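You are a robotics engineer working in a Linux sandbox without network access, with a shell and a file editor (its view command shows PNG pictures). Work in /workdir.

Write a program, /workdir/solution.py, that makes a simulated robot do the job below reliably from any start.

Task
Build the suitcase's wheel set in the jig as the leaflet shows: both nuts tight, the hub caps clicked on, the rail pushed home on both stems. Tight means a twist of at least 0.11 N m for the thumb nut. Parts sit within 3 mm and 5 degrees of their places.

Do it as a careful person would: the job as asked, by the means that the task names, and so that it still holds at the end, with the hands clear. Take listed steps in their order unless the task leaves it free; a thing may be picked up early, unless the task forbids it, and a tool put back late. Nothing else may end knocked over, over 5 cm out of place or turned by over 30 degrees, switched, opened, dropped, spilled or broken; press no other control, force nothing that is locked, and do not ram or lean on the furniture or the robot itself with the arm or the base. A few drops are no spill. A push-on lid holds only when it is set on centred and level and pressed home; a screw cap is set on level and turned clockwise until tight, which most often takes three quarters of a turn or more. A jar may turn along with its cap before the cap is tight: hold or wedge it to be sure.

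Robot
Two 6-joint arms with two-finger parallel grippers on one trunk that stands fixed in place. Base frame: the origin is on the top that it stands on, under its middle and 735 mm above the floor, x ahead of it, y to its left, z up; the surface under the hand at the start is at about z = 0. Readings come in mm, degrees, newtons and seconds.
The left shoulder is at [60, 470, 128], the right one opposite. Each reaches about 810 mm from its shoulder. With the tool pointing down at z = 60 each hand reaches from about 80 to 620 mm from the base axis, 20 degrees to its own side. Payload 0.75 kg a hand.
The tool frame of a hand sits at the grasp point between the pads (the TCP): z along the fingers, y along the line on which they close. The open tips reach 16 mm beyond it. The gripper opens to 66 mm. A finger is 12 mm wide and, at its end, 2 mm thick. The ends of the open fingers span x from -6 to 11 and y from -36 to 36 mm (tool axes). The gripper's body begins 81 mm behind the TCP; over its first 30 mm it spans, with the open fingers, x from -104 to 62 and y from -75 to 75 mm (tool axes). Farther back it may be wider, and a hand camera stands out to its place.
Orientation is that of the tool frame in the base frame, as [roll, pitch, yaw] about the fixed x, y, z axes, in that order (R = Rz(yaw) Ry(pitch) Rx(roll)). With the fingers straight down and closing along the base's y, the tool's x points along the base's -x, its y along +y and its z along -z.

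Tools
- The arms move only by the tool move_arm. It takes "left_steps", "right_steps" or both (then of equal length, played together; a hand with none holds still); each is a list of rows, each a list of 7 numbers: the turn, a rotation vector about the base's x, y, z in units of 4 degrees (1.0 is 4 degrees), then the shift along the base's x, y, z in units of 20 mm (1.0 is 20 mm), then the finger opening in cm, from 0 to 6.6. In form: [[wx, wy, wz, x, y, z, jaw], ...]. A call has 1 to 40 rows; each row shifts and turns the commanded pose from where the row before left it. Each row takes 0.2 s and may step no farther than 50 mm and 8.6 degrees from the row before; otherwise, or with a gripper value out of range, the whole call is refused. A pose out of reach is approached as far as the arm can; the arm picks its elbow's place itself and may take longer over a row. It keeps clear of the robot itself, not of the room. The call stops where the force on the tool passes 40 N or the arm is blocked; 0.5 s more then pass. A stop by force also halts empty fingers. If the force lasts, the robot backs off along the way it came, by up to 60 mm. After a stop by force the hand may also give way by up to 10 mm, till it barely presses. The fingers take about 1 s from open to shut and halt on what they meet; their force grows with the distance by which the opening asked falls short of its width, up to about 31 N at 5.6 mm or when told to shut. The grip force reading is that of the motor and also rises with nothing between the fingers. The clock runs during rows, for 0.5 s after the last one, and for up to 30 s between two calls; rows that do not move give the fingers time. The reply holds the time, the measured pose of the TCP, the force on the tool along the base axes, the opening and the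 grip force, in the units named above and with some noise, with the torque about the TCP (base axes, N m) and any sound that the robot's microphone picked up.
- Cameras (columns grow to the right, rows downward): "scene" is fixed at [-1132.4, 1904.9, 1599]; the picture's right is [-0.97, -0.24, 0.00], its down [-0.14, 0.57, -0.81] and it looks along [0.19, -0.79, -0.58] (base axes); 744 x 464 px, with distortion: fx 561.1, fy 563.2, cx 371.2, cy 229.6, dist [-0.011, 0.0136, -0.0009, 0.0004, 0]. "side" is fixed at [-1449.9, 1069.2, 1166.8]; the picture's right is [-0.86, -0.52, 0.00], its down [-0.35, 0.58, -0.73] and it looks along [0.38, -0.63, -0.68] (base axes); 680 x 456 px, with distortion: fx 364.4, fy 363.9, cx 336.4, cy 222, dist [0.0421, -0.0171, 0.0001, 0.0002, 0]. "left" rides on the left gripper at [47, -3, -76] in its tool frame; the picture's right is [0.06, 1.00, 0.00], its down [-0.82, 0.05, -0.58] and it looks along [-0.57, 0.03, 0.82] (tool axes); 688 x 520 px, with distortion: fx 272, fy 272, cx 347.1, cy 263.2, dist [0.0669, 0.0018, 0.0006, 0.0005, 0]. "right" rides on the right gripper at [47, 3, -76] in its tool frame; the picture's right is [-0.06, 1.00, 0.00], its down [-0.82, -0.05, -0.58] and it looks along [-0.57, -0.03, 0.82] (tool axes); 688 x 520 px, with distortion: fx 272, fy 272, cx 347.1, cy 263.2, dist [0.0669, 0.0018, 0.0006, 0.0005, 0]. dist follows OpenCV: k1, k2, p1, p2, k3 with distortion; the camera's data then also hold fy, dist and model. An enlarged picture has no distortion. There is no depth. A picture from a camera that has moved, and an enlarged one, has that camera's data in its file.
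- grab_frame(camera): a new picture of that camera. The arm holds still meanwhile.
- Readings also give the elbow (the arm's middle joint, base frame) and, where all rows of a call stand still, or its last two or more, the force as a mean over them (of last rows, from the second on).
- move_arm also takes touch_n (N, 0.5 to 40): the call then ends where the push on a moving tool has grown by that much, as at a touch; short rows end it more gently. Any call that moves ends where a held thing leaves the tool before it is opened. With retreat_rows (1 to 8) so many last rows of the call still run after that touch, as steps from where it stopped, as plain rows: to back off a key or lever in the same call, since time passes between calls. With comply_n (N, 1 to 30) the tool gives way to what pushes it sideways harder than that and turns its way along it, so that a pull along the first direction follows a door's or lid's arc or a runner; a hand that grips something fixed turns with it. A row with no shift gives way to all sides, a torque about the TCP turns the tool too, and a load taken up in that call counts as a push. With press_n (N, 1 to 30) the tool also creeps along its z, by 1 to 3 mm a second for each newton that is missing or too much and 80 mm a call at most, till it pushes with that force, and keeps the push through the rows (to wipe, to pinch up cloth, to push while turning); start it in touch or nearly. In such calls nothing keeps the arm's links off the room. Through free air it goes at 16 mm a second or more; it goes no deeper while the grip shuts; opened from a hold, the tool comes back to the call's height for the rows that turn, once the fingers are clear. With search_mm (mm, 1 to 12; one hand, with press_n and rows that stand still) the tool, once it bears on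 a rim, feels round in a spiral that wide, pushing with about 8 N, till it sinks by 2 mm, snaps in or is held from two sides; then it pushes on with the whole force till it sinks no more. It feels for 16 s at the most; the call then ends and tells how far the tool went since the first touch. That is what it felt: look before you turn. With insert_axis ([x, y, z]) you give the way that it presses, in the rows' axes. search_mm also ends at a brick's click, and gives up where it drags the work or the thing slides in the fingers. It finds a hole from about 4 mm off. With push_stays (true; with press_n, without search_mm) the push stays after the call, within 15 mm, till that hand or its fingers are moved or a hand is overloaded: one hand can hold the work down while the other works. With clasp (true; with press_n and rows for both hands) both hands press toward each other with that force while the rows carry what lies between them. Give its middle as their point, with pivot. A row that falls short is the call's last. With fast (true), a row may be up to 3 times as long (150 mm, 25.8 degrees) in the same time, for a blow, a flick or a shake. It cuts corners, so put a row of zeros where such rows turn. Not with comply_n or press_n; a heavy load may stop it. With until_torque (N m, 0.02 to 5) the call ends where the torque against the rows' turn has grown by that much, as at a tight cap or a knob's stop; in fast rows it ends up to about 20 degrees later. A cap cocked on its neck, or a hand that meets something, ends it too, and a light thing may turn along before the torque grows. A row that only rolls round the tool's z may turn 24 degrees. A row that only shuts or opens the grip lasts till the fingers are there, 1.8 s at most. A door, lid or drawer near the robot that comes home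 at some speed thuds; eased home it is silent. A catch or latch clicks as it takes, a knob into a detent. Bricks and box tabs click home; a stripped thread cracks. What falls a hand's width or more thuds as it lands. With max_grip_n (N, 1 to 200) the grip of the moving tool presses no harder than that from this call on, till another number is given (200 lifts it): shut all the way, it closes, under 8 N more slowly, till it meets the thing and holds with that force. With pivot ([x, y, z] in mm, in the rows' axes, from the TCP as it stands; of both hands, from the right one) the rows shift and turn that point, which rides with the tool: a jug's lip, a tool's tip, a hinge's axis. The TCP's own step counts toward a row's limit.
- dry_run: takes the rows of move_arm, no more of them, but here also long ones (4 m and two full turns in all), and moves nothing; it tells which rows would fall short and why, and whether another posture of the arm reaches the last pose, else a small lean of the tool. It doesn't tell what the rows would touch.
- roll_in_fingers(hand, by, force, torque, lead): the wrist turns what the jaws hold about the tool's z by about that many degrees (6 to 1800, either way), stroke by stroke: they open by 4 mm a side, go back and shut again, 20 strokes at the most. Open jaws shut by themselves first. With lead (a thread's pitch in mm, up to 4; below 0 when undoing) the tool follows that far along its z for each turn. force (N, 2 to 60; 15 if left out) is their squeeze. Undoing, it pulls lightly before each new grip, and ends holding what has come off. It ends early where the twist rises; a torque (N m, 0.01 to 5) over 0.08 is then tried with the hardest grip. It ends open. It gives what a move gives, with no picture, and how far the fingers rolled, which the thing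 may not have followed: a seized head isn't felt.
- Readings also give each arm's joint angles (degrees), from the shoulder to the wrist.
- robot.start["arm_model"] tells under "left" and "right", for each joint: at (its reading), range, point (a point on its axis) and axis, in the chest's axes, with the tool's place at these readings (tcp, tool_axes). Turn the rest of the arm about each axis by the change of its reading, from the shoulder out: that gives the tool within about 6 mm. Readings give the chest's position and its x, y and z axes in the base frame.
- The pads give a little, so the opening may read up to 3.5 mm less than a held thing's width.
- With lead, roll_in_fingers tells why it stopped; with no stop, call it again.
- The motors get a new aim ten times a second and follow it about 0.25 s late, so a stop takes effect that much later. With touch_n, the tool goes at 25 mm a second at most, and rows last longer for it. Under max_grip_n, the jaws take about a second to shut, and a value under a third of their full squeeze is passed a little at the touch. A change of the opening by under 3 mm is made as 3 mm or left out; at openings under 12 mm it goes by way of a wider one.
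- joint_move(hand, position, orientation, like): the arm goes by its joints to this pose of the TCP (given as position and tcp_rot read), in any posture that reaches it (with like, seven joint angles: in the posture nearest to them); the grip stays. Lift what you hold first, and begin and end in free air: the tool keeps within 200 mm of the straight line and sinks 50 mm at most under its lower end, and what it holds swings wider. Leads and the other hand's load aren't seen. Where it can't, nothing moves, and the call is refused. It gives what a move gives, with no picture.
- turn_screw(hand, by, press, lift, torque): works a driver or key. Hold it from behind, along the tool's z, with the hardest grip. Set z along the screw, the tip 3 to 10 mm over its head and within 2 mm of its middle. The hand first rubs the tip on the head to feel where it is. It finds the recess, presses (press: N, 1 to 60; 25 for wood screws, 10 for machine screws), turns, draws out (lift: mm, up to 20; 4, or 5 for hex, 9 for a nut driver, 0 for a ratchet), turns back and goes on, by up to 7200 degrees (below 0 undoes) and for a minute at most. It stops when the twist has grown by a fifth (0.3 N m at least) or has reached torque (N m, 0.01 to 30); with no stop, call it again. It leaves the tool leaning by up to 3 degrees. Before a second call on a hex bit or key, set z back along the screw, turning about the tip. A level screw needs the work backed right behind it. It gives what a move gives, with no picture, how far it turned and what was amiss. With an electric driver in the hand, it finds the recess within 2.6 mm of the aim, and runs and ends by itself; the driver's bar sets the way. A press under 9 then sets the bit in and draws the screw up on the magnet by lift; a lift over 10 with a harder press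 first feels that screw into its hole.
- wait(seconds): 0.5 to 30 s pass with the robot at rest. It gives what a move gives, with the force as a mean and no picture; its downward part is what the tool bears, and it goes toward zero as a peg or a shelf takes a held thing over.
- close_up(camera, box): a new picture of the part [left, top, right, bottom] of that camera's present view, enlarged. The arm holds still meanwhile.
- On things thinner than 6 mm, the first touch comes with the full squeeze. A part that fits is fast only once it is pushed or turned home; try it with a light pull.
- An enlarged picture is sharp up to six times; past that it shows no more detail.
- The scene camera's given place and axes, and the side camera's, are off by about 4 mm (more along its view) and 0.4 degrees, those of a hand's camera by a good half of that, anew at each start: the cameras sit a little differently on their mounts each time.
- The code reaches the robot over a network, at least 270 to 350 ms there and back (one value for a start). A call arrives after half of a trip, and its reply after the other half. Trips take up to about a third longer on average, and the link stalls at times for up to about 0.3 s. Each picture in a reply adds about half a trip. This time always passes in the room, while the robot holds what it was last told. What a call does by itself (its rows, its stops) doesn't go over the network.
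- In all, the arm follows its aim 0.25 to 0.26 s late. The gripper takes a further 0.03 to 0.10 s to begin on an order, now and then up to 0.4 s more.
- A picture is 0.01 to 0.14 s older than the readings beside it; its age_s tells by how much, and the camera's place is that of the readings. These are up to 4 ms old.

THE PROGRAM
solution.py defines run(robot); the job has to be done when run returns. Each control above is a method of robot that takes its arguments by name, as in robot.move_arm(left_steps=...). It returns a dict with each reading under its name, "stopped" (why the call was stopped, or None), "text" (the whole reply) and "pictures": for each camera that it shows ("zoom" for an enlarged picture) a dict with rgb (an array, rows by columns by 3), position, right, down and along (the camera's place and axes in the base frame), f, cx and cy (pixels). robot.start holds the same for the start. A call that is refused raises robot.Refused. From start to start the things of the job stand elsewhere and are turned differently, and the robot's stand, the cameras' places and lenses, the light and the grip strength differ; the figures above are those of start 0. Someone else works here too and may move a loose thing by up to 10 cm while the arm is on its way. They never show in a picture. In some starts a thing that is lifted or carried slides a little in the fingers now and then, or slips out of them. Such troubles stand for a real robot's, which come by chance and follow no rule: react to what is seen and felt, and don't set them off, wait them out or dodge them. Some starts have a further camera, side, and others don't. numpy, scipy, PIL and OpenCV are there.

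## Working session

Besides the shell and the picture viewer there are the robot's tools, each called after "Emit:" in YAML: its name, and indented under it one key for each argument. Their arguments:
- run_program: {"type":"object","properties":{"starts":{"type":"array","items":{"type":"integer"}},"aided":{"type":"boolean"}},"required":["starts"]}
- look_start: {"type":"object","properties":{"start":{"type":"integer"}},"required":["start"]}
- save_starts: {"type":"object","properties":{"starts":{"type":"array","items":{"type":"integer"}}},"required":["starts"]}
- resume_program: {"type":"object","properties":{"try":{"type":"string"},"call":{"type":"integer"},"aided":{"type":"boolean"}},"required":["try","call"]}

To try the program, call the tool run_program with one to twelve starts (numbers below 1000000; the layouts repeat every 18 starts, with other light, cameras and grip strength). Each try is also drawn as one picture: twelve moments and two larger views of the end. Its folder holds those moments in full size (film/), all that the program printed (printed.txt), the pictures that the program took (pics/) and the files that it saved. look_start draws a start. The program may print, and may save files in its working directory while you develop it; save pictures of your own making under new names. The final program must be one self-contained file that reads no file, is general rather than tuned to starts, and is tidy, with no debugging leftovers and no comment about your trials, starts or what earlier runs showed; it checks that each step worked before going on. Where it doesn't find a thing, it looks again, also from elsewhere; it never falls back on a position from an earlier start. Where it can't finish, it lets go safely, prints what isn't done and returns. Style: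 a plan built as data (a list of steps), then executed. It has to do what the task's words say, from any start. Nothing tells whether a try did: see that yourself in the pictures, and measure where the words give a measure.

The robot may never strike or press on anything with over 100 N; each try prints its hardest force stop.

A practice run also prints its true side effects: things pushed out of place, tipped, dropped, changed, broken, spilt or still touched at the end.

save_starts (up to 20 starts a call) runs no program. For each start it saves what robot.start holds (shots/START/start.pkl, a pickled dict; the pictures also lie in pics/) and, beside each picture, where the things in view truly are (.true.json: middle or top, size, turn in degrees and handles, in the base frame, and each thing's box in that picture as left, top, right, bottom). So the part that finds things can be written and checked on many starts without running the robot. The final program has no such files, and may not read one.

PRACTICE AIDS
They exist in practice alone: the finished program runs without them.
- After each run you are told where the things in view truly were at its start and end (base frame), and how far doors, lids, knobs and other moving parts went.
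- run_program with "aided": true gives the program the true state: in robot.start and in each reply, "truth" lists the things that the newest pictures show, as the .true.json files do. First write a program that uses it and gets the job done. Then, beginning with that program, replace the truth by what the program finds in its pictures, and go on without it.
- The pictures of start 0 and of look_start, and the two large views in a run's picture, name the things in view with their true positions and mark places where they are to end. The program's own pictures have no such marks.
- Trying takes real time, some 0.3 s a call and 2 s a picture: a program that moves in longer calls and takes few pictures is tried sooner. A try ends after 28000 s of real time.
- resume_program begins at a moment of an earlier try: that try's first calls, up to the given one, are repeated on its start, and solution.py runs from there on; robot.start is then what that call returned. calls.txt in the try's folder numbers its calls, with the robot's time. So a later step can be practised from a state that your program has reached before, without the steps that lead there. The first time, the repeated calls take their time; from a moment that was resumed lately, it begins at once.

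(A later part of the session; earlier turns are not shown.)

```bash
cd /workdir && cat m/f_build.py
```

```text
# ---------------------------------------------------------------- building

AXLE_FOOT = 12.0  # heights of each part's foot in the finished set
AXLE_TIP = AXLE_FOOT + AXLE.height
LOWER_WHEEL, LEG_SEAT, UPPER_WHEEL, WASHER_SEAT, NUT_SEAT, CAP_SEAT = 20.0, 33.0, 46.0, 59.0, 63.5, 63.0
RAIL_HOME = np.array([-62.0, -11.5, BOARD_TOP])  # from midway between the axles, in the jig's axes
STEM_LENGTH = 26.0
STROKE = 310.0  # how far the wrist turns a nut at a time
TIGHT = 0.18  # N m at the wrist: the nut's twist, the wrist's friction and a margin


class Job(Handler):
    """The steps of the build, all done with the right hand."""

    def attempt(self, action, arguments, tries=6):
        for count in range(tries):
            try:
                if count:
                    self.recover()
                return action(self, *arguments)
            except (Setback, self.robot.Refused) as setback:
                self.note("SETBACK", setback)
                trouble = setback
        raise Impasse(trouble)

    # -- fitting a held part

    def height(self):
        return self.arm.carried(self.arm.hold.foot)[2]

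    def engage(self, place, rim, yaws, stir=0.0):
        """Set the held thing on a rim, trying each turn of the tool, until it goes a little way in."""
        arm, hold, kind = self.arm, self.arm.hold, self.arm.hold.thing.kind
        for attempt, yaw in enumerate(yaws):
            target = np.array([*place[:2], rim - 0.5]) + (attempt > 1 and not stir) * unit(180 + 100 * (attempt - 2))
            self.travel(arm, hold.pose_for([*target[:2], rim + 20], yaw))
            self.check_hold(arm)
            if kind is LEG:
                yaw += wrap(self.yaw - hold.yaw - yaw)
            arm.approach(hold.pose_for(target, yaw), hold.foot, 5)
            self.note("engaged", arm.carried(hold.foot) - target)
            arm.press(dip=5)
            self.note("dipped", arm.carried(hold.foot) - target)
            if stir and self.height() > rim - 2.5:
                arm.stir(stir)
                self.note("stirred", arm.carried(hold.foot) - target)
            if kind is AXLE:
                for angle in (11, -22, 11):
                    if self.height() > rim - 4.5:
                        arm.press(dip=8)
                        arm.twist(angle)
                        self.note("twisted", arm.carried(hold.foot) - target)
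            if self.height() < rim - (4.5 if kind is AXLE else 2.5):
                return
            arm.relax()
            arm.move(hold.pose_for([*target[:2], rim + 20], yaw), step=8)
        raise Setback(f"the {kind.name} does not go in")

    def sink(self, foot, force=0.0):
        """Go straight on down to this height of the foot and bear on it; how much too high the foot stays."""
        arm = self.arm
        arm.move(at_height(arm.goal, foot - (axes_of(arm.goal) @ arm.hold.foot)[2]), step=5, onward=True)
        if force:
            arm.press(force)
        self.note("sunk", foot, "excess", self.height() - foot, "off", (arm.pose - arm.goal)[[0, 1, 3, 4, 5]], np.round(arm.reply["right_contact_force"]))
        return self.height() - foot

    def press_on(self, top, *forces, until=lambda: False):
        """Press on a point with the fingertips."""
        arm, pose = self.arm, make_pose(top + TIP, self.arm.pose[3])
        arm.opening = 12.0
        self.travel(arm, pose + [0, 0, 12, 0, 0, 0])
        arm.approach(pose, TIP, 5)
        for force in forces:
            if not until():
                arm.bear_down(force)
                self.note("pressed", force, arm.pose - pose, np.round(arm.reply["right_contact_force"]))
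        arm.relax()
        arm.move(arm.pose + [0, 0, 12, 0, 0, 0], step=8)

    # -- checking a fitted part

    def inspect(self, kind, station, seat):
        """Where a part's foot is at a station, from two views; None if it does not show there."""
        arm, expected = self.arm, at_height(self.stations[station], seat)
        above = make_pose((*expected[:2], max(seat + kind.face + 30, AXLE_TIP + FINGERTIP + 14)), arm.pose[3])
        if apart(arm.pose, above) < 12:
            arm.move(at_height(arm.pose, above[2]), step=15)
        else:
            self.travel(arm, above)
        arm.opening, system, sums = FULL_OPENING, np.zeros((3, 3)), np.zeros(3)
        for shift in (-10, 38):
            arm.move(above + [*shift * unit(above[3]), 0, 0, 0], step=25, rest=2)
            fit = self.measure(arm, kind, expected, self.yaw, 4.0)
            if fit is None or kind is BEARING and fit.contrast < 15:
                return None
            eye = self.view.place - [0, 0, kind.face]
            ray = (fit.centre - eye) / np.linalg.norm(fit.centre - eye)
            across = np.eye(3) - np.outer(ray, ray)
            system, sums = system + across, sums + across @ eye
        foot = np.linalg.solve(system, sums)
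        self.note("inspect", kind.name, foot - expected, fit.yaw - self.yaw)
        return foot

    def confirm(self, thing, station, seat, seen_by=None, slack=3.5):
        """See that a part sits on its seat, and take it off the list of loose things."""
        foot = self.inspect(seen_by or thing.kind, station, seat)
        if foot is None:
            raise Setback(f"the {thing.kind.name} is not in its place")
        if foot[2] - seat > slack:
            thing.foot = foot
            raise Setback(f"the {thing.kind.name} is not down on its seat")
        self.bench.strike(thing)
        return foot

    # -- the steps

    def seat_axle(self, station):
        self.fetch(self.next_loose(AXLE))
        self.engage(self.stations[station], BOARD_TOP, self.yaw + np.array([0, 30, 15, 45, 0, 30, 15, 45]), stir=3)
        self.sink(AXLE_FOOT, 4)
        self.stations[station, :2] = self.confirm(self.let_go(self.arm, AXLE_FOOT), station, AXLE_FOOT)[:2]

    def slide_on(self, kind, station, seat):
        """Slide a wheel, a leg or a washer down an axle."""
        arm, hold = self.arm, self.fetch(self.next_loose(kind))
        yaw = 40 + wrap(self.yaw - hold.yaw - 40) if kind is LEG else self.yaw
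        self.engage(self.stations[station], AXLE_TIP, [yaw] * 6)
        for foot in np.append(np.arange(AXLE_TIP - 12, seat + 6, -14), seat + 1):
            if self.sink(foot) > 4:
                arm.stir(2, 2)
        thing = self.let_go(arm, seat)
        if kind is WASHER:
            if self.inspect(BEARING, station, UPPER_WHEEL) is not None:
                raise Setback("the washer does not cover the bearing")
            return self.bench.strike(thing)
        foot = self.confirm(thing, station, seat, BEARING if kind is WHEEL else kind)
        if apart(foot, self.stations[station]) < 2:
            self.stations[station, :2] += 0.5 * (foot - self.stations[station])[:2]

    def start_bearing(self, wheel):
        """Take a bearing and push it a little way into a wheel that lies on the table."""
        arm = self.arm
        if self.choose_grasp(wheel, True)[0] is None:
            self.bring_in(wheel)
        hold = self.fetch(self.next_loose(BEARING))
        for _ in range(3):
            grasp = self.choose_grasp(wheel, True)[1]
            if grasp is None:
                break
            self.travel(arm, self.high(arm, hold.pose_for(wheel.foot + 35 * unit(grasp[0]) + [0, 0, 60], grasp[0]), 0))
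            if self.still_there(arm, wheel):
                self.engage(wheel.foot, wheel.foot[2] + WHEEL.height, [grasp[0]] * 4, stir=1.5)
                self.sink(wheel.foot[2] + 6, 10)
                return self.let_go(arm, wheel.foot[2])
        raise Setback("the wheel has been moved")

    def press_bearing(self):
        """Press a bearing home in a wheel."""
        arm, wheel = self.arm, self.next_loose(WHEEL)
        bearing = None if wheel.fitted else self.start_bearing(wheel)
        for _ in range(5):
            arm.opening = FULL_OPENING
            self.travel(arm, make_pose(wheel.foot + [0, 0, 50], arm.pose[3]))
            hub = self.measure(arm, WHEEL, wheel.foot, span=4.0)
            if hub is None:
                self.search(wheel)
                continue
            wheel.foot, proud = hub.centre, self.pride(hub.centre)
            wheel.fitted = proud is not None
            if not wheel.fitted:
                raise Setback("the bearing is not in the wheel")
            if bearing:
                self.bench.strike(bearing)
            if proud < 1.2:
                return
            self.press_on(wheel.foot + [0, 0, BEARING.height + proud], 22)
        raise Setback("the bearing does not go home")

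    def pride(self, foot):
        """How far the bearing stands too high in the wheel that was just measured; None if there is none."""
        fits = [self.view.fit(BEARING.outline, BEARING.colour, foot + [0, 0, BEARING.face + rise], 0.0, 2.0) for rise in (0, 4, 8)]
        fits = [fit for fit in fits if fit and fit.share > 0.5 and fit.contrast > 15]
        if not fits:
            return None
        best = max(fits, key=lambda fit: fit.share * fit.contrast)
        ray = best.centre - self.view.place
        top = self.view.place + ray * ((foot - self.view.place)[:2] @ ray[:2]) / (ray[:2] @ ray[:2])
        self.note("pride", top - foot - [0, 0, BEARING.face], best.growth, best.share, best.contrast)
        return top[2] - foot[2] - BEARING.face

    def screw_nut(self, station):
        """Set a nut on its thread and turn it, stroke by stroke, until it holds the twist."""
        arm, place, nut = self.arm, self.stations[station], self.next_loose(NUT)
        start = make_pose((*place[:2], NUT_SEAT + 4 + FINGERTIP), arm.bearing_to(place) + STROKE / 2)
        if apart(nut.foot, place) > 6:
            self.fetch(nut)
            self.engage(place, AXLE_TIP + 0.5, [start[3]] * 6)
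            self.sink(AXLE_TIP - 4)
            arm.twist(STROKE, 8.4)
            self.let_go(arm, NUT_SEAT + 3)
        else:
            arm.opening = opening_for(NUT)
            self.travel(arm, start + [0, 0, 20, 0, 0, 0])
        for _ in range(14):
            arm.twist(arm.pose[3] - start[3], 8.4)
            for _ in range(3):
                if np.linalg.norm(arm.pose[:3] - start[:3]) > 1.8:
                    arm.approach(start, TIP, 2, 0.8)
            if not NUT.fits(arm.grip(0, max_grip_n=20)):
                self.recover()
                self.search(nut)
                raise Setback("the nut is not on its thread")
            arm.twist(STROKE, 8.4, until_torque=0.1)
            self.note("stroke", arm.pose - start, arm.gap, arm.reply["right_wrist_torque"][2])
            tight = arm.reply["stopped"] and self.holds_twist()
            arm.relax()
            arm.grip(opening_for(NUT), max_grip_n=200)
            if tight:
                return self.confirm(nut, station, NUT_SEAT, slack=2.5)
        raise Setback("the nut does not get tight")

    def holds_twist(self):
        """Creep on clockwise; whether the twist rises to that of a tight nut."""
        arm, twists = self.arm, []
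        while arm.joints[5] < STROKE / 2 + 6 and len(twists) < 14:
            arm.twist(3, 1.5)
            twists.append(arm.reply["right_wrist_torque"][2])
            if len(twists) >= 3 and not 0.07 < np.mean(twists[-3:]) < TIGHT:
                break
        self.note("creep", np.array(twists))
        return len(twists) >= 3 and np.mean(twists[-3:]) >= TIGHT

    def click_cap(self, station):
        """Set a cap on a nut and press on it until it snaps."""
        arm, place, cap = self.arm, self.stations[station], self.next_loose(CAP)
        if apart(cap.foot, place) > 6:
            self.fetch(cap)
            arm.snapped = False
            self.engage(place, NUT_SEAT + NUT.height, [self.yaw] * 4, stir=1.5)
            self.sink(CAP_SEAT + 2, 3)
            self.let_go(arm, CAP_SEAT + 3)
            arm.move(arm.pose + [0, 0, 22, 0, 0, 0], step=10)
        self.press_on(at_height(place, CAP_SEAT + CAP.height + 3), 10, 17, 23, until=lambda: arm.snapped)
        if arm.snapped:
            return self.bench.strike(cap)
        if self.inspect(CAP, station, CAP_SEAT) is None:
            self.search(cap)
        self.confirm(cap, station, CAP_SEAT, slack=1.5)

    def rail_place(self, short, aside=0.0):
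        """The rail's foot when it stands this far short of home."""
        return self.stations.mean(0) + about(2, self.yaw) @ (RAIL_HOME + [-short, aside, 0])

    def rail_error(self, foot):
        return (foot - self.rail_place(0)) @ about(2, self.yaw)

    def stand_rail(self):
        """Stand the rail on the board behind the stems."""
        arm = self.arm
        hold = arm.hold or self.fetch(self.next_loose(RAIL))
        bearing = arm.bearing_to(self.middle)
        pose = hold.pose_for(self.rail_place(STEM_LENGTH + 10), bearing + wrap(self.yaw + 90 - hold.yaw - bearing, 180))
        self.travel(arm, hover_over(pose))
        arm.glide(pose + [0, 0, 15, 0, 0, 0], step=20)
        arm.approach(pose - [0, 0, 0.5, 0, 0, 0], hold.foot, 5)
        self.let_go(arm, BOARD_TOP)

    def push_rail(self):
        """Slide the rail over the board, onto both stems and up against their collars."""
        arm, rail = self.arm, self.next_loose(RAIL)
        hold = self.fetch(rail)
        error = self.rail_error(rail.foot)
        if not -60 < error[0] < 6 or abs(error[1]) > 12 or abs(wrap(rail.yaw - self.yaw - 90, 180)) > 10:
            self.stand_rail()
            raise Setback("the rail was not behind the stems")
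        yaw = arm.pose[3] + wrap(self.yaw + 90 - rail.yaw, 180)
        for aside in (0, 0, 1.5, -1.5, 3, -3):
            if self.rail_error(arm.carried(hold.foot))[0] < 5 - STEM_LENGTH:
                for short in (STEM_LENGTH + 7, STEM_LENGTH + 2, STEM_LENGTH - 10):
                    arm.move(hold.pose_for(self.rail_place(short, aside), yaw), step=2, onward=short < STEM_LENGTH + 7, rest=2)
                    self.note("push", short, self.rail_error(arm.carried(hold.foot)), arm.pose[3:], np.round(arm.reply["right_contact_force"]))
        if self.rail_error(arm.carried(hold.foot))[0] > 5 - STEM_LENGTH:
            arm.move(hold.pose_for(self.rail_place(-13), yaw), step=2, onward=True, rest=3)
            self.note("pushed", self.rail_error(arm.carried(hold.foot)), arm.pose[3:], np.round(arm.reply["right_contact_force"]))
        self.let_go(arm, BOARD_TOP)
        self.over_rail(arm, rail)
        if not self.trace_rail(arm.look(), rail):
            raise Setback("the rail does not show")
        ends = [self.rail_error(rail.foot + end * unit(rail.yaw))[0] for end in (-75, 75)]
        self.note("rail ends", ends, self.rail_error(rail.foot))
        if min(ends) < -2.2:
            raise Setback("the rail is not home")


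BOTH = (0, 1)
PLAN = [("survey the bench", Job.survey, ())]
PLAN += [(f"axle {n + 1} in its pocket", Job.seat_axle, (n,)) for n in BOTH]
for n in BOTH:
    PLAN += [(f"lower bearing {n + 1}", Job.press_bearing, ()), (f"lower wheel {n + 1}", Job.slide_on, (WHEEL, n, LOWER_WHEEL))]
PLAN += [(f"leg {n + 1}", Job.slide_on, (LEG, n, LEG_SEAT)) for n in BOTH]
for n in BOTH:
    PLAN += [(f"upper bearing {n + 1}", Job.press_bearing, ()), (f"upper wheel {n + 1}", Job.slide_on, (WHEEL, n, UPPER_WHEEL))]
PLAN += [(f"washer {n + 1}", Job.slide_on, (WASHER, n, WASHER_SEAT)) for n in BOTH]
PLAN += [(f"thumb nut {n + 1}", Job.screw_nut, (n,)) for n in BOTH]
PLAN += [(f"hub cap {n + 1}", Job.click_cap, (n,)) for n in BOTH]
PLAN += [("rail behind the stems", Job.stand_rail, ()), ("rail home", Job.push_rail, ())]


def run(robot):
    job = Job(robot)
    for done, (_, action, arguments) in enumerate(PLAN):
        try:
            job.attempt(action, arguments)
        except Impasse as trouble:
            print(f"Stopped: {trouble}. Not done: {', '.join(step[0] for step in PLAN[done:])}.")
            break
    else:
        print("The wheel set is built.")
    job.withdraw()
```

```bash
cd /workdir && cat m/b_vis.py
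```

```text
# ---------------------------------------------------------------- seeing

TABLE_TINT = np.array([-0.22, -0.17])  # log(red / green) and log(blue / green) of the table in white light
FINGER_SHADE = np.array([[0, 228], [272, 184], [278, 240], [170, 519], [0, 519]])  # an open finger, with a margin
RED, BRASS, BLUE, PALE, STEEL, GREY = (1, -1, 0), (1, 0, -1), (0, -1, 1), (0.3, 0.2, 0.5), (-0.6, 0, 1), None


def colour_ratios(rgb):
    smooth = cv2.GaussianBlur(rgb, (0, 0), 0.8) + 3
    return np.log(smooth[..., 0] / smooth[..., 1]), np.log(smooth[..., 2] / smooth[..., 1]), smooth[..., 1]


def colour_cast(pictures):
    """A camera's cast, from the green table that fills the top of its pictures."""
    a, b, light = colour_ratios(np.vstack([p["rgb"][:200:2, ::2] for p in pictures]).astype(np.float32))
    lit = light > 50
    table = lit & (a + b > -1.0) & (a < np.percentile(a[lit], 15) + 0.08) & (b < 0.1)
    return np.array([np.median(a[table]), np.median(b[table])]) - TABLE_TINT


class View:
    """A picture without its colour cast, and the place and axes of the camera that took it."""

    def __init__(self, picture, cast, place, axes):
        self.rgb = picture["rgb"] * np.exp([-cast[0], 0, -cast[1]]).astype(np.float32)
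        self.f, self.middle = picture["f"], np.array([picture["cx"], picture["cy"]])
        self.distortion = np.array(picture.get("dist", np.zeros(5)), float)
        self.place, self.axes = place, axes

    def project(self, points):
        local = (np.asarray(points, float) - self.place) @ self.axes
        x, y = np.moveaxis(local[..., :2] / np.maximum(local[..., 2:], 1e-3), -1, 0)
        k1, k2, p1, p2 = self.distortion[:4]
        r2 = x * x + y * y
        k = 1 + k1 * r2 + k2 * r2 * r2
        bent = [x * k + 2 * p1 * x * y + p2 * (r2 + 2 * x * x), y * k + p1 * (r2 + 2 * y * y) + 2 * p2 * x * y]
        return np.clip(np.stack(bent, -1) * self.f + self.middle, -1e4, 1e4)

    def contains(self, pixels, margin=2):
        return np.all((pixels > margin) & (pixels < np.array(self.rgb.shape[1::-1]) - 1 - margin), -1)

    def slide(self, point, z):
        """The point at height z that lies behind this one in the picture."""
        ray = np.asarray(point, float) - self.place
        return self.place + ray * (z - self.place[2]) / ray[..., 2:]

    def sample(self, image, points):
        pixels = self.project(points).astype(np.float32)
        return cv2.remap(image, pixels, None, cv2.INTER_LINEAR, borderMode=cv2.BORDER_CONSTANT)

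    def fit(self, outline, colour, guess, yaw=0.0, span=2.0):
        """Lay an outline on the edges where a colour fades outward; None if too little of it shows."""
        if colour is GREY:
            a, b, _ = colour_ratios(self.rgb)
            image = -100 * np.minimum(abs(a) + abs(b), 0.4)
        else:
            image = self.rgb @ np.array(colour, np.float32)
        centre, growth = np.array(guess, float), 0.0
        pixel = max(np.linalg.norm(centre - self.place) / self.f, 0.12)
        for reach in (span, min(span, 1 + 2 * pixel), min(span, 0.4 + 2 * pixel)):
            turn = about(2, yaw)
            arms, normals = outline.points @ turn.T, outline.normals @ turn.T
            points = centre + arms + growth * normals
            points[np.sum((self.place - points) * normals, 1) > 0, 2] -= outline.depth
            steps = np.linspace(-1, 1, 61) * (reach + 2 * pixel)
            lines = points[:, None] + normals[:, None] * steps[:, None]
            seen = self.contains(self.project(lines)).all(1)
            if seen.sum() < 0.4 * len(seen):
                return None
            pace = steps[1] - steps[0]
            slope = -ndimage.gaussian_filter1d(self.sample(image, lines), max(0.7 * pixel / pace, 0.8), order=1, mode="nearest")
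            peak = np.where(abs(steps) <= reach, slope, -np.inf).argmax(1).clip(1, 59)
            before, top, after = (slope[np.arange(len(peak)), peak + k] for k in (-1, 0, 1))
            shifts = steps[peak] + pace * np.clip(0.5 * (before - after) / np.minimum(before - 2 * top + after, -1e-6), -1, 1)
            trust = seen * np.clip(top / max(np.percentile(top[seen], 60), 1e-6), 0, 1) ** 2
            system = np.column_stack([normals[:, :2], np.radians(np.cross(arms, normals)[:, 2]), np.ones(len(arms))])
            weights = trust
            for scale in (reach, reach / 2, 2 * pixel, pixel, 0.6 * pixel, 0.6 * pixel):
                normal = system.T @ (system * weights[:, None]) + np.diag([1e-3, 1e-3, 1e-5, 0.5])
                change = np.linalg.solve(normal, system.T @ (weights * shifts) - [0, 0, 0, 0.5 * growth])
                misses = shifts - system @ change
                weights = trust / (1 + (misses / scale) ** 2) ** 2
            centre[:2] += change[:2]
            yaw, growth = yaw + change[2], growth + change[3]
        share = np.mean((abs(misses) < 0.15 + 0.6 * pixel) & (trust > 0.1))
        return Fit(centre, yaw, growth, share, np.median(top[seen]) / pace * pixel)


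@dataclass
class Fit:
    centre: np.ndarray
    yaw: float
    growth: float  # how much wider than its outline the thing looks
    share: float  # how much of the outline lies on edges
    contrast: float


@dataclass
class Outline:
    points: np.ndarray
    normals: np.ndarray
    depth: float = 0.0  # where the side has the top's colour, the near edge lies this much lower


def circle(radius, depth=0.0):
    normals = unit(np.arange(48) * 7.5)
    return Outline(radius * normals, normals, depth)


def polyline(*edges, depth=0.0, pitch=2.5):
    """An outline of straight edges ((x0, y0), (x1, y1)), each running anticlockwise."""
    points, normals = [], []
    for start, end in np.array(edges, float):
        length = np.linalg.norm(end - start)
        n = max(int(length / pitch), 2)
        points += [[*(start + (end - start) * (k + 0.5) / n), 0] for k in range(n)]
        normals += [[(end - start)[1] / length, (start - end)[0] / length, 0]] * n
    return Outline(np.array(points), np.array(normals), depth)


class Plan:
    """A view laid flat at one height, one cell to the millimetre, with the cells sorted by colour."""

    def __init__(self, view, low, high, z):
        self.view, self.corner = view, np.array([*np.floor(low), z])
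        rows, columns = (np.ceil(high) - np.floor(low)).astype(int)
        cells = np.moveaxis(np.mgrid[:rows, :columns, :1], 0, -1)[:, :, 0] + self.corner
        pixels = view.project(cells).astype(np.float32)
        clear = np.ones(view.rgb.shape[:2], np.float32)
        cv2.fillPoly(clear, [FINGER_SHADE, FINGER_SHADE * [-1, 1] + [694, 0]], 0)
        clear, a, b, light = (cv2.remap(layer, pixels, None, cv2.INTER_LINEAR) for layer in (clear, *colour_ratios(view.rgb)))
        self.seen = (clear > 0.99) & (apart(cells, view.place) < 1.3 * (view.place[2] - z))
        table = (a < -0.1) & (b < -0.03) & (a + b < -0.24)
        grey = ~table & (abs(a) < 0.16) & (b > -0.3) & (b < 0.17)
        colours = {"table": table, "grey": grey, "black": grey & (light < 0.62 * ndimage.maximum_filter(light, 19)),
                   "red": (a > 0.38) & (b > -0.35), "brass": (a > 0.12) & (b < -0.95),
                   "blue": (b >= 0.17) & (a < 0.15), "wood": (a > -0.03) & (b < -0.22)}
        self.colours = {name: (mask & self.seen).astype(np.float32) for name, mask in colours.items()}

    @classmethod
    def below(cls, view, z=10.0):
        """A plan of all that the view shows from steeply above."""
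        rays = np.array([[x, y, 1.0] for x in (-1.2, 0, 1.2) for y in (-0.9, -0.3, 0.3)]) @ view.axes.T
        drop = np.maximum(-rays[:, 2], np.hypot(*rays[:, :2].T) / 1.3)
        corners = view.place[:2] + rays[:, :2] * ((view.place[2] - z) / drop)[:, None]
        return cls(view, corners.min(0), corners.max(0), z)

    @classmethod
    def around(cls, view, middle, half, z=10.0):
        return cls(view, np.asarray(middle[:2]) - half, np.asarray(middle[:2]) + half, z)

    def match(self, bands, least):
        """Points round which each band (colour, inner and outer radius, wanted or not) looks as it should."""
        score = np.ones(self.seen.shape, np.float32)
        for colour, inner, outer, wanted in bands:
            radii = np.hypot(*np.mgrid[-int(outer):int(outer) + 1, -int(outer):int(outer) + 1])
            band = ((radii >= inner) & (radii <= outer)).astype(np.float32)
            hits, seen = (cv2.filter2D(layer, -1, band / band.sum(), borderType=cv2.BORDER_CONSTANT)
                          for layer in (self.colours[colour], self.seen.astype(np.float32)))
            share = np.clip(hits / np.maximum(seen, 0.1), 0, 1)
            score *= (share if wanted else (1 - share) ** 2) * (seen > (0.85 if wanted else 0.6))
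        labels, count = ndimage.label(score > least)
        return [self.corner + [*cell, 0] for cell in ndimage.center_of_mass(score, labels, range(1, count + 1))]

    def patches(self, colour, least, most):
        """The cells of every patch of this colour whose area lies in this range."""
        labels, _ = ndimage.label(self.colours[colour])
        for label, box in enumerate(ndimage.find_objects(labels), 1):
            cells = np.argwhere(labels[box][..., None] == label)
            if least < len(cells) < most:
                yield cells + [box[0].start, box[1].start, 0] + self.corner


@dataclass(eq=False)
class Kind:
    """What a kind of part looks like, and how it is held."""
    name: str
    outline: Outline
    colour: tuple  # weights of red, green and blue whose sum falls at the outline
    face: float  # height of the outline over the part's foot
    bands: tuple = ()
    width: float = 0.0  # between the fingers
    tips: float = 0.0  # height of the fingertips over the part's foot
    height: float = 0.0
    foot: float = 0.0  # height of the foot where the part is laid out

    def fits(self, gap):
        """Whether fingers this far apart hold such a part."""
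        return -5 < gap - self.width < 2


LEG_EDGES = (((-49, -24.6), (-30.3, -24.6)), ((-30.3, -24.6), (-7.5, -11.1)), ((-5.3, 10.4), (-30, 0.7)), ((-30, 0.7), (-49, 0.7)))
LEG_BOSS = unit(np.arange(-105, 100, 12.0))


def leg_outline(side=1):
    edges = polyline(*LEG_EDGES)
    flip = [1, side, 1]
    return Outline(np.vstack([edges.points, 11.8 * LEG_BOSS]) * flip, np.vstack([edges.normals, LEG_BOSS]) * flip, 13.0)


RAIL_OUTLINE = polyline(((-97, -11), (97, -11)), ((97, 11), (-97, 11)), depth=43, pitch=8)
RAIL_ENDS = polyline(((100, -8), (100, 8)), ((-100, 8), (-100, -8)), pitch=1.5)
RAIL_OUTLINE = Outline(np.vstack([RAIL_OUTLINE.points, RAIL_ENDS.points]), np.vstack([RAIL_OUTLINE.normals, RAIL_ENDS.normals]), 43.0)

AXLE = Kind("axle", circle(13.4), GREY, 8.0, (("grey", 6, 11.5, True), ("grey", 16.5, 19.5, False)), 8.0, 9.0, 62.0)
WHEEL = Kind("wheel", circle(18.5), PALE, 12.0, (("black", 20.5, 24, True), ("grey", 13.5, 17, True), ("black", 13.5, 17, False)), 52.0, 3.0, 12.0)
BEARING = Kind("bearing", circle(9.35), RED, 13.0, (("red", 7, 9, True), ("red", 13, 16, False)), 22.0, 6.5, 13.0)
LEG = Kind("leg", leg_outline(), BLUE, 13.0, (), 23.5, 2.0, 13.0)
WASHER = Kind("washer", circle(15.4), PALE, 4.0, (("grey", 7.5, 14, True), ("grey", 19, 22, False)), 31.0, -1.0, 4.0, 18.0)
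NUT = Kind("nut", circle(12.5), BRASS, 9.0, (("brass", 6.5, 11, True), ("brass", 18, 21, False)), 26.0, 2.0, 9.0)
CAP = Kind("cap", circle(15.8, 9.0), BLUE, 12.5, (("blue", 0, 14, True), ("blue", 23, 27, False)), 32.0, 3.0, 12.5)
RAIL = Kind("rail", RAIL_OUTLINE, GREY, 43.0, (), 22.0, 22.0, 43.0)
SCREW = Kind("screw", circle(4.0), STEEL, 18.0, (("wood", 0, 2.5, False), ("wood", 5.7, 7.3, True)))
STACK = Kind("castor", circle(26.0), GREY, 0.0, (), 54.0, 0.0, 76.0)
PARTS = (AXLE, WHEEL, BEARING, LEG, WASHER, NUT, CAP, RAIL)
LANDMARKS = (WHEEL, BEARING, WASHER, NUT, SCREW)


def guesses(plan, kind, level):
    """Rough places and turns at which a part of this kind may lie."""
    if kind is LEG:
        for cells in plan.patches("blue", 800, 2600):
            middle = plan.view.slide(cells.mean(0), level + 7)
            along = heading(np.linalg.eigh(np.cov(cells[:, :2].T))[1][:, 1])
            for yaw in (along - LEG_SLANT, along - LEG_SLANT + 180):
                yield middle - about(2, yaw) @ LEG_MIDDLE, yaw
    elif kind is RAIL:
        grey = cv2.resize(plan.colours["grey"], None, fx=0.25, fy=0.25, interpolation=cv2.INTER_AREA)
        offsets, best = np.moveaxis(np.mgrid[-32:33, -32:33], 0, -1) * 4.0, (0.0,)
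        for yaw in range(0, 180, 4):
            along, across = np.moveaxis(abs(offsets @ about(2, yaw)[:2, :2]), -1, 0)
            body, ends = (along < 98) & (across < 10), (along > 108) & (along < 128) & (across < 10)
            flanks = (along < 98) & (across > 14) & (across < 45)
            pattern = body / body.sum() - 0.5 * flanks / flanks.sum() - 0.5 * ends / ends.sum()
            score = cv2.filter2D(grey, -1, pattern.astype(np.float32), borderType=cv2.BORDER_CONSTANT)
            best = max(best, (score.max(), yaw, np.unravel_index(score.argmax(), score.shape)))
        if best[0] > 0.6:
            yield plan.view.slide(plan.corner + [4 * best[2][0] + 1.5, 4 * best[2][1] + 1.5, 0], level + 21), best[1]
    else:
        for point in plan.match(kind.bands, 0.62 if kind is CAP else 0.45):
            yield plan.view.slide(point, level + kind.face - kind.outline.depth / 2), 0.0


LEG_MIDDLE, LEG_SLANT = np.array([-21.0, -6.6, 0.0]), 19.0


def detect(plan, kind, level=None):
    """The fitted outlines of all parts of this kind that a plan shows, standing at this level."""
    found, level = [], kind.foot if level is None else level
    for point, yaw in guesses(plan, kind, level):
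        if kind is RAIL:
            return [Fit(np.array([*point[:2], level + RAIL.face]), yaw, 0.0, 1.0, 0.0)]
        span = {"leg": 5.0, "screw": 1.5}.get(kind.name, 2.5)
        fit = plan.view.fit(kind.outline, kind.colour, [*point[:2], level + kind.face], yaw, span)
        if fit and fit.share > 0.65 and abs(fit.growth) < (0.7 if kind is AXLE else 1.1) and all(apart(fit.centre, f.centre) > 5 for f in found):
            found.append(fit)
    return found
```

```bash
cd /workdir && cat m/a_kin.py m/z_dev.py mk.py t1.py ctx.py pc.py; ls; ls runs
```

```text
"""Build the suitcase's wheel set in its jig.

Both hands first survey the table and calibrate themselves on the round parts that they see.
The left hand ferries what the right one cannot reach; the right hand does the building.
Lengths are in mm and angles in degrees, in the base frame.
"""
from dataclasses import dataclass

import cv2
import numpy as np
from scipy import ndimage
from scipy.optimize import least_squares
from scipy.spatial.transform import Rotation

# ---------------------------------------------------------------- kinematics
# A pose is [x, y, z, yaw, lean about x, lean about y] of the TCP; without lean the tool points down.

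SHOULDERS = {"left": np.array([60.0, 470.0, 128.0]), "right": np.array([60.0, -470.0, 128.0])}
UPPER_ARM, FOREARM, HAND, ELBOW_OFFSET = 305.9, 300.0, 199.75, 11.235
JOINT_LIMITS = np.array([[-170, -100, 6, -170, 8, -168], [170, 67, 172, 170, 122, 168]])
DOWN = np.diag([-1.0, 1.0, -1.0])


def about(axis, angle):
    """Rotation matrices about the axis 1 (y) or 2 (z)."""
    c, s = np.cos(np.radians(angle)), np.sin(np.radians(angle))
    i, j = (axis + 1) % 3, (axis + 2) % 3
    matrix = np.zeros(np.shape(angle) + (3, 3))
    matrix[..., axis, axis], matrix[..., i, i], matrix[..., j, j] = 1, c, c
    matrix[..., i, j], matrix[..., j, i] = -s, s
    return matrix


def rotation(vector):
    return Rotation.from_rotvec(vector, degrees=True).as_matrix()


def unit(angle):
    """Level unit vectors at these headings."""
    a = np.radians(angle)
    return np.stack([np.cos(a), np.sin(a), np.zeros_like(a)], -1)


def heading(vector):
    return np.degrees(np.arctan2(vector[1], vector[0]))


def wrap(angle, period=360):
    return (angle + period / 2) % period - period / 2


def apart(a, b):
    """Level distance between points."""
    return np.linalg.norm(np.asarray(a)[..., :2] - np.asarray(b)[..., :2], axis=-1)


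def make_pose(point, yaw=0.0, lean=(0.0, 0.0)):
    return np.array([*point, yaw, *lean], float)


def at_height(pose, z):
    return np.array([*pose[:2], z, *pose[3:]], float)


def axes_of(pose):
    return rotation([pose[4], pose[5], 0]) @ about(2, pose[3]) @ DOWN


def pose_of(point, axes, near_yaw):
    normal = np.cross([0, 0, -1], axes[:, 2])
    lean = normal / max(np.linalg.norm(normal), 1e-9) * np.degrees(np.arccos(np.clip(-axes[2, 2], -1, 1)))
    yaw = heading((rotation(-lean) @ axes @ DOWN)[:, 0])
    return make_pose(point, near_yaw + wrap(yaw - near_yaw), lean[:2])


def forward(side, joints):
    """The TCP's place and axes for one set of joint angles, or for many."""
    q = np.moveaxis(joints, -1, 0)
    waist = about(2, q[0])
    forearm = waist @ about(1, q[1] + q[2])
    axes = forearm @ about(2, q[3]) @ about(1, q[4]) @ about(2, q[5])
    elbow = SHOULDERS[side] + UPPER_ARM * (waist @ about(1, q[1] + ELBOW_OFFSET))[..., 2]
    return elbow + FOREARM * forearm[..., 2] + HAND * axes[..., 2], axes


def inverse(side, point, axes):
    """Joint angles with the elbow up; out of reach, the arm is stretched toward the point."""
    wrist = point - HAND * axes[:, 2] - SHOULDERS[side]
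    span = min(np.linalg.norm(wrist), UPPER_ARM + FOREARM - 0.01)
    slope = np.degrees(np.arctan2(np.hypot(*wrist[:2]), wrist[2]))
    upper = np.degrees(np.arccos((UPPER_ARM**2 + span**2 - FOREARM**2) / (2 * UPPER_ARM * span)))
    lower = np.degrees(np.arccos((FOREARM**2 + span**2 - UPPER_ARM**2) / (2 * FOREARM * span)))
    waist, shoulder = heading(wrist), slope - upper - ELBOW_OFFSET
    m = (about(2, waist) @ about(1, slope + lower)).T @ axes
    return np.array([waist, shoulder, slope + lower - shoulder, heading(m[:, 2]),
                     np.degrees(np.arccos(np.clip(m[2, 2], -1, 1))), heading([-m[2, 0], m[2, 1]])])




# ---- development wrapper (not part of the final program)
import pickle, os, re, traceback, json, time
cv2.setNumThreads(1)
np.set_printoptions(precision=2, suppress=True, linewidth=200)
CFG = @CFG@
class Proxy:
    def __init__(s, robot): s._r, s.n, s.start, s.Refused, s.t = robot, 0, robot.start, robot.Refused, 0; s.log = open('log.txt', 'w', buffering=1); s.job = None; s.odd = None; s.quiet = ()
    def __getattr__(s, name):
        if name.startswith('_'): raise AttributeError(name)
        def call(**k):
            s.n += 1
            try: r = getattr(s._r, name)(**k)
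            except s.Refused as e: print(f'  !{s.n} {name} refused {e}', file=s.log); raise
            s.t = r.get('t', s.t)
            for l in r.get('text', '').split('\n'):
                if name not in ('grab_frame', 'close_up') and l and not re.match(r'(t:|left_|right_|chest|(left|right) joints allow|stops so far|truth)', l): print(f'  #{s.n} {name}: {l[:330]}', file=s.log)
            if r.get('truth') and name == 'close_up' and s.job:
                p = s.job.arm.pose; T = r['truth']; T = T.get('things', T) if isinstance(T, dict) else T
                print('    truth', *[f"{t['name'].split()[-1]}{[round(x) for x in t['centre']]}z{t['foot_top_z']}t{t['tilt']}".replace(' ', '') for t in T if 'centre' in t and t['name'].split()[-1] in KN and apart(t['centre'], p) < 60 and t['name'].split()[-1] not in s.quiet], file=s.log)
            if r.get('truth') and name in ('grab_frame', 'close_up'):
                T = r['truth']; T = T.get('things', T) if isinstance(T, dict) else T
                odd = [f"{t['name'].split()[-1]}{[round(x) for x in t['centre']]}z{t['foot_top_z']}t{t['tilt']}".replace(' ', '') for t in T if 'centre' in t and t['name'].split()[-1] in KN and t['name'].split()[0] in ('wheel', 'suitcase', 'castor', 'thumb', 'hub') and t.get('tilt', 0) > 6]
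                if odd and odd != s.odd: print(f'  TILTED {s.n}', *odd, file=s.log); s.odd = odd
            return r
        return call
def fmt(w):
    if isinstance(w, (tuple, list)): return '(' + ' '.join(fmt(x) for x in w) + ')'
    if isinstance(w, (float, np.floating)): return f'{w:.2f}'
    return re.sub(r'\s+', ' ', str(w))
Handler.note = lambda s, *w: print(f'{s.robot.n}', *map(fmt, w), file=s.robot.log)
_send = Arm.send
def send(s, commands, **o):
    before = s.joints.copy(); _send(s, commands, **o)
    print(s.side, s.robot.n, *np.round([*before, *s.joints, *s.sent, *s.ways, s.push[1]], 3), file=open('moves.txt', 'a'))
Arm.send = send
KN = {k.name: k for k in PARTS + (STACK,)}
def save(job, i):
    st = dict(arms={s: {k: v for k, v in a.__dict__.items() if k not in ('robot', 'reply')} for s, a in job.arms.items()}, busy=job.busy and job.busy.side, n=job.robot.n, step=i)
    def plain(v):
        if isinstance(v, Thing): return ('THING', id(v), {**v.__dict__, 'kind': v.kind.name})
        if isinstance(v, Bench): return ('BENCH', plain(v.__dict__))
        if isinstance(v, dict): return {k: plain(x) for k, x in v.items()}
        if isinstance(v, list): return [plain(x) for x in v]
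        if isinstance(v, np.ndarray) and v.size > 1e5: return v.astype(np.float16)
        return v
    st['job'] = plain({k: v for k, v in job.__dict__.items() if k not in ('robot', 'arms', 'arm', 'busy', 'view')})
    st['pics'] = {s: {**p, 'rgb': p['rgb'] * 0} for s, p in job.robot.start['pictures'].items() if s in job.arms}
    import gzip; pickle.dump(st, gzip.open(f'state{i}.pkl.gz', 'wb', 1))
def restore(job, f):
    import gzip; st = pickle.load(gzip.open(f)); memo = {}
    def live(v):
        if isinstance(v, tuple) and v and isinstance(v[0], str) and v[0] == 'THING': return memo.setdefault(v[1], Thing(**{**v[2], 'kind': KN[v[2]['kind']]}))
        if isinstance(v, tuple) and v and isinstance(v[0], str) and v[0] == 'BENCH': b = Bench.__new__(Bench); b.__dict__.update(live(v[1])); return b
        if isinstance(v, dict): return {k: live(x) for k, x in v.items()}
        if isinstance(v, list): return [live(x) for x in v]
        if isinstance(v, np.ndarray) and v.dtype == np.float16: return v.astype(np.float32)
        return v
    job.__dict__.update(live(st['job'])); job.busy = job.arms.get(st['busy']); job.robot.n = st['n']
    for s, a in job.arms.items(): a.__dict__.update(st['arms'][s])
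    for a in job.arms.values(): a.sent = st['arms'][a.side].get('sent', a.command)
    job.robot.start = {**job.robot.start, 'pictures': st['pics']}
    if st['step'] == 1: job.stations = job.middle * [1, 1, 0] + POCKET_PLACES @ about(2, job.yaw).T
    if not any(t.kind is STACK for t in job.bench.things): job.bench.things += [Thing(STACK, p.copy()) for p in job.stations]
    for a in job.arms.values(): a.__dict__.setdefault('snapped', False)
    if 'played' not in st['arms']['right']:
        for a in job.arms.values(): a.played = 99; a.lags = Arm(job.robot, a.side).lags
    return st['step']
def run(robot):
    robot = Proxy(robot); job = robot.job = Job(robot); first = 0
    if CFG.get('resume'): first = restore(job, '/workdir/' + CFG['resume'])
    try:
        for i, (name, action, arguments) in list(enumerate(PLAN))[first:CFG.get('last')]:
            if i:
                job.arm.read(robot.wait(seconds=0.5)) if i != first else None
                save(job, i)
            robot.quiet = ('axle',) * (i > 2)
            print(f'== {i} {name} (call {robot.n}, t {robot.t:.0f}, cpu {time.process_time():.0f})', file=robot.log)
            job.attempt(action, arguments) if hasattr(job, 'attempt') else action(job, *arguments)
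        print('DONE'); print('DONE', file=robot.log); job.withdraw()
    except Exception as e:
        print('FAILED', i, name, repr(e)[:150]); print('FAILED', traceback.format_exc()[-700:], file=robot.log)
import sys
s=''.join(open(f'm/{f}.py').read() for f in ('a_kin','b_vis','c_arm','d_world','e_job','f_build'))
if 'final' not in sys.argv:
    cfg={k:(int(v) if v.isdigit() else v) for k,v in (a.split('=') for a in sys.argv[1:])}
    s+=open('m/z_dev.py').read().replace('@CFG@',repr(cfg))
    if 'exp' in cfg: s+='\n'+open(cfg['exp']).read()
open('solution.py','w').write(s); compile(s,'solution.py','exec')
from ctx import *
def rings(view, radii, guess, span):
    best=np.array(guess,float)
    image=np.log(cv2.GaussianBlur(view.rgb,(0,0),max(0.12*view.f/np.linalg.norm(best-view.place),0.7))+12)
    ways=unit(np.arange(0,360,7.5))
    for pitch,n in ((0.4,int(span/0.4)),(0.1,4)):
        grid=best+pitch*np.moveaxis(np.mgrid[-n:n+1,-n:n+1,:1],0,-1).reshape(-1,1,3)
        score=0
        for r in radii:
            step=np.linalg.norm(view.sample(image,grid+(r+0.35)*ways)-view.sample(image,grid+(r-0.35)*ways),axis=-1)
            score=score+np.tanh(step/0.15).mean(1)/len(radii)
        best=grid[score.argmax(),0]
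    return best,score.max(),
if __name__=='__main__':
  for s in (19,20,22,23,24,26,27):
    c=Ctx(f'runs/033_start{s}')
    for i,l in enumerate(c.log):
        m=re.match(r'(\d+) measure leg z (\S+) (.*)',l)
        if m and (float(m[2])>60 or abs(float(m[2]))<1) and 'truth' in c.log[i-1]:
            k=int(m[1]); side='right'
            p=load(c.files[k])
            if abs(c.job.arms['right'].joints_in(p)[0])>95 or np.linalg.norm(p['position'][:2]-SHOULDERS['right'][:2])>600: continue
            v=c.view(k); pose=c.arm.pose; g=np.array([*c.arm.carried(np.array([0,0,14.]))[:2],float(m[2])+13])
            out=''
            for radii in ((4.0,),(4.3,),(4.6,),(4.3,11.7)):
                b,sc=rings(v,radii,g,5); out+=f' | {((b-pose[:3])@axes_of(pose))[:2]} {sc:.2f}'
            print(s,k,m[2],out,m[3][:18])
import sys,gzip
sys.argv=sys.argv
exec(open('/workdir/off.py').read().split("if __name__")[0])
from pc import files
exec(open('/workdir/m/z_dev.py').read().replace('@CFG@','{}').split('def run(robot)')[0].split('import pickle',1)[1].join(['import pickle','']))
Handler.note=lambda s,*w: None
class Ctx:
    def __init__(s,run,step=1):
        s.run=run; r=Fake(run); s.job=Job(r); restore(s.job,f'{run}/state{step}.pkl.gz'); s.files=files(run); s.log=open(run+'/log.txt').read().split('\n')
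    def view(s,call,side='right'):
        s.arm=s.job.arms[side]; return s.arm.look(load(s.files[call]))
"""python pc.py RUNDIR cols gain call call ... -> v/a.png"""
import sys,glob,os,cv2,numpy as np
def files(run):
    calls=[l.split() for l in open(run+'/calls.txt') if l.split()[-1] in('grab_frame','close_up')]
    fs=sorted([f for f in glob.glob(run+'/pics/*.png') if not os.path.basename(f).startswith('000')],key=lambda p:int(os.path.basename(p).split('_')[0]))
    return dict(zip([int(c[0]) for c in calls][-len(fs):],fs))
if __name__=='__main__':
    cols,gain=int(sys.argv[2]),float(sys.argv[3]); ims=[]; run=sys.argv[1]; m=files(run)
    for c in sys.argv[4:]:
        if '/' in c: run=c; m=files(run); continue
        k=min(m,key=lambda k:abs(k-int(c))); im=cv2.imread(m[k]); im=cv2.resize(np.clip(im*gain,0,255).astype(np.uint8),(688,520))
        cv2.putText(im,f'{run[-7:]} {k}',(5,25),0,0.8,(0,255,255),2); ims.append(im)
    ims+=[ims[0]*0]*(-len(ims)%cols); out=np.vstack([np.hstack(ims[i:i+cols]) for i in range(0,len(ims),cols)])
    s=min(1,1380/out.shape[1]); os.path.exists('v/a.png') and os.remove('v/a.png'); cv2.imwrite('v/a.png',cv2.resize(out,None,fx=s,fy=s,interpolation=cv2.INTER_AREA))
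an1.py
cal1.py
cal2.py
cal3.py
cal4.py
cal5.py
cal6.py
cal7.py
cal8.py
cal9.py
col0.py
cov.py
ctx.py
cv1.py
cv2_.py
cv3.py
cv4.py
cv5.py
fr1.py
fr2.py
fr3.py
fr4.py
fr5.py
hx.py
kin0.py
lay.py
lg.py
lg2.py
lg3.py
lo.sh
m
m_bak1
mk.py
mv.py
off.py
pc.py
pics
pk.py
rect.py
runs
shots
solution.py
src
start0
t1.py
tile.py
v
x
002_start1
003_start0
004_start0
005_start0
006_start0
007_start0
007_start1
007_start9
008_start0
008_start9
009_start0
010_start0
010_start105
010_start21
010_start42
010_start64
010_start85
011_start0
012_start1
013_start0
014_start0
015_start0
016_start0
017_start0
018_start0
019_start0
020_start0
021_start0
022_start0
023_start0
024_start0
025_start0
026_start0
027_start0
028_start0
029_start0
030_start0
031_start0
032_start19
032_start23
033_start19
033_start20
033_start21
033_start22
033_start23
033_start24
033_start25
033_start26
033_start27
033_start28
```

```bash
cd /workdir && cat lo.sh; awk '/^== 15/,0' runs/033_start23/log.txt | cut -c1-220 | head -70
```

```text
#!/bin/bash
# lo.sh run from to : compact log
sed -n "/^== $2 /,/^== $3 /p" runs/$1*/log.txt | grep -v -E "dry_run|grasp [a-z]+ right 0.0|gap |^[0-9]+ view|^[0-9]+ (sight .* [01]\.[0-9]+ -?[01]\.[0-9]+ [01]\.[0-9]+$|measure [a-z]+ z -?0\.)|sunk .* excess -|at grasp \[ ?-?[01]\.[0-9 ]+ -?[01]\.[0-9 ]+ -?[01]\." | awk '{ if ($1=="truth") {t=$0} else { if (t!="" && ($2=="inspect"||$2=="pride")) print t; if ($2!="measure") t=""; print } }' | sed 's/-0\.00 //; s/ 0\. \]/]/g' | cut -c1-${4:-150}
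== 15 thumb nut 1 (call 885, t 1466, cpu 53)
  #886 dry_run: every row is in reach
886 grasp nut right 0.00 [-1.27 0. 0. ]
890 sight nut [ 228.1 -473.54 0. ] 0.31 -0.14 1.00
893 at grasp [ 0.02 -0.87 -0.01 0.18 -0.04 -0.24]
894 gap 24.20 [-1.18 -0.79 -1.23 -0.12 -0.02 -0.04]
    truth
895 measure nut z 0.00 ([0.42 0.95 0. ] -0.00 -0.17 0.90 25.28)
    truth bearing[374,-244,53]z[46.0,59.0]t0 wheel[375,-244,26]z[20.0,32.0]t0 washer[374,-243,61]z[59.0,63.0]t0 wheel[375,-244,52]z[46.0,58.0]t0 bearing[375,-244,27]z[20.0,33.0]t0 leg[342,-250,40]z[33.0,46.0]t0
898 measure nut z 95.86 ([2.61 1.06 0. ] 0.00 -0.28 0.77 24.67)
900 engaged [-0.39 0.23 0.57]
901 dipped [-0.29 0.34 0.57]
    truth bearing[374,-244,53]z[46.0,59.0]t0 wheel[375,-244,26]z[20.0,32.0]t0 washer[374,-243,61]z[59.0,63.0]t0 wheel[375,-244,52]z[46.0,58.0]t0 bearing[375,-244,27]z[20.0,33.0]t0 leg[342,-250,40]z[33.0,46.0]t0
905 measure nut z 96.89 ([2.9 0.77 0. ] -0.00 -0.38 0.77 32.81)
910 engaged [0.83 0.42 1.35]
911 dipped [0.94 0.4 1.25]
    truth bearing[374,-244,53]z[46.0,59.0]t0 wheel[375,-244,26]z[20.0,32.0]t0 washer[374,-243,61]z[59.0,63.0]t0 wheel[375,-244,52]z[46.0,58.0]t0 bearing[375,-244,27]z[20.0,33.0]t0 leg[342,-250,40]z[33.0,46.0]t0
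915 measure nut z 95.81 ([2.63 1.02 0. ] 0.00 -0.36 0.77 24.22)
924 engaged [0.03 0.09 1.46]
925 dipped [-0.04 -0.6 -1.17]
    truth bearing[374,-244,75]z[68.0,82.0]t2 wheel[376,-244,48]z[41.0,54.0]t1 washer[374,-244,83]z[81.0,86.0]t2 wheel[375,-244,74]z[67.0,82.0]t2 bearing[375,-243,49]z[42.0,55.0]t1 leg[342,-250,60]z[52.0,69.0]t3
929 measure nut z 94.41 ([2.3 0.87 0. ] 0.00 -0.51 0.83 33.48)
936 engaged [0.43 0.15 4.67]
937 dipped [0.29 0.56 4.46]
    truth bearing[377,-244,74]z[67.0,82.0]t3 wheel[379,-245,47]z[40.0,54.0]t2 washer[377,-244,83]z[80.0,86.0]t3 wheel[378,-244,74]z[66.0,82.0]t3 bearing[378,-245,48]z[41.0,55.0]t2 leg[345,-252,60]z[51.0,69.0]t3
941 measure nut z 94.34 ([2.7 0.83 0. ] -0.00 -0.49 0.67 32.51)
945 engaged [0.76 0.04 5.27]
946 dipped [0.78 0.16 5.48]
    truth bearing[377,-242,76]z[69.0,83.0]t3 wheel[379,-243,49]z[42.0,56.0]t2 washer[377,-242,84]z[81.0,87.0]t3 wheel[378,-242,75]z[67.0,83.0]t3 bearing[378,-242,50]z[43.0,57.0]t2 leg[346,-250,61]z[52.0,70.0]t3
950 measure nut z 96.65 ([2.36 1.05 0. ] -0.00 -0.66 0.77 33.55)
958 engaged [ 0.18 -0.4 5.99]
959 dipped [ 0.17 -0.3 5.89]
961 SETBACK the nut does not go in
962 set down (300.00 -356.00 0.00) -3.39 [ 299.33 -356.63 12.77 25.41 0.02 -0.04]
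  #966 move_arm: stopped in row 4 (right hand): the force on the tool passed its limit at 64 N (the readings are from after the stop); the commanded pose is now the measured one
966 SETBACK the right arm stopped short: stopped in row 4 (right hand): the force on the tool passed its limit at 64 N (the readings are from after the stop); the commanded pose is now the measured one
967 set down (300.00 -356.00 0.00) -3.82 [ 299.33 -356.63 12.77 25.41 0.02 -0.04]
  #971 move_arm: stopped in row 4 (right hand): the force on the tool passed its limit at 49 N (the readings are from after the stop); the commanded pose is now the measured one
971 SETBACK the right arm stopped short: stopped in row 4 (right hand): the force on the tool passed its limit at 49 N (the readings are from after the stop); the commanded pose is now the measured one
972 set down (300.00 -356.00 0.00) -3.84 [ 299.33 -356.63 12.77 25.41 0.02 -0.04]
  #976 move_arm: stopped in row 4 (right hand): the force on the tool passed its limit at 51 N (the readings are from after the stop); the commanded pose is now the measured one
976 SETBACK the right arm stopped short: stopped in row 4 (right hand): the force on the tool passed its limit at 51 N (the readings are from after the stop); the commanded pose is now the measured one
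977 set down (300.00 -356.00 0.00) -3.84 [ 299.33 -356.63 12.77 25.41 0.02 -0.04]
986 grasp nut right 0.00 [25.45 0. 0. ]
  TILTED 988 axle[363,-319,31]z[-5.0,67.0]t33 bearing[367,-314,39]z[26.0,53.0]t32 wheel[358,-326,17]z[-1.0,36.0]t30 washer[370,-310,46]z[33.0,60.0]t32 wheel[366,-314,39]z[17.0,60.0]t30 bearing[358,-326,17]z[4.0,31.0]t30 
988 sight nut [ 301.78 -354.75 0. ] 1.57 -0.16 1.00
991 at grasp [ 0.27 -0.55 -0.58 -0.34 0.04 0. ]
992 gap 23.80 [ 0.07 -0.65 -0.78 -0.34 0.04 0. ]
    truth
993 measure nut z -0.00 ([-0.04 0.59 0. ] -0.00 -0.22 0.88 19.26)
    truth
997 measure nut z 94.71 ([2.28 0.82 0. ] 0.00 -0.29 0.73 16.38)
1002 engaged [ 0.24 -0.31 1.49]
1003 dipped [-0.77 -0.67 -4.57]
1004 sunk 70.00 excess -2.17 off [-1.22 0.5 0.01 -0.03 0.46] [2. 3. 2.]
1083 sight nut [ 373.26 -230.68 18. ] 9.21 0.02 0.67
1083 SETBACK the nut is not on its thread
1085 grasp nut right 8.10 [-62.62 0. 0. ]
FAILED ^^^^^^^^^^^^^^^^^^
  File "solution.py", line 1221, in attempt
    return action(self, *arguments)
  File "solution.py", line 1398, in screw_nut
    self.fetch(nut)
    ~~~~~~~~~~^^^^^
  File "solution.py", line 1176, in fetch
    self.bring_in(thing)
    ~~~~~~~~~~~~~^^^^^^^
  File "solution.py", line 1166, in bring_in
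    arm = self.pick(thing, upright=False)
  File "solution.py", line 1074, in pick
```

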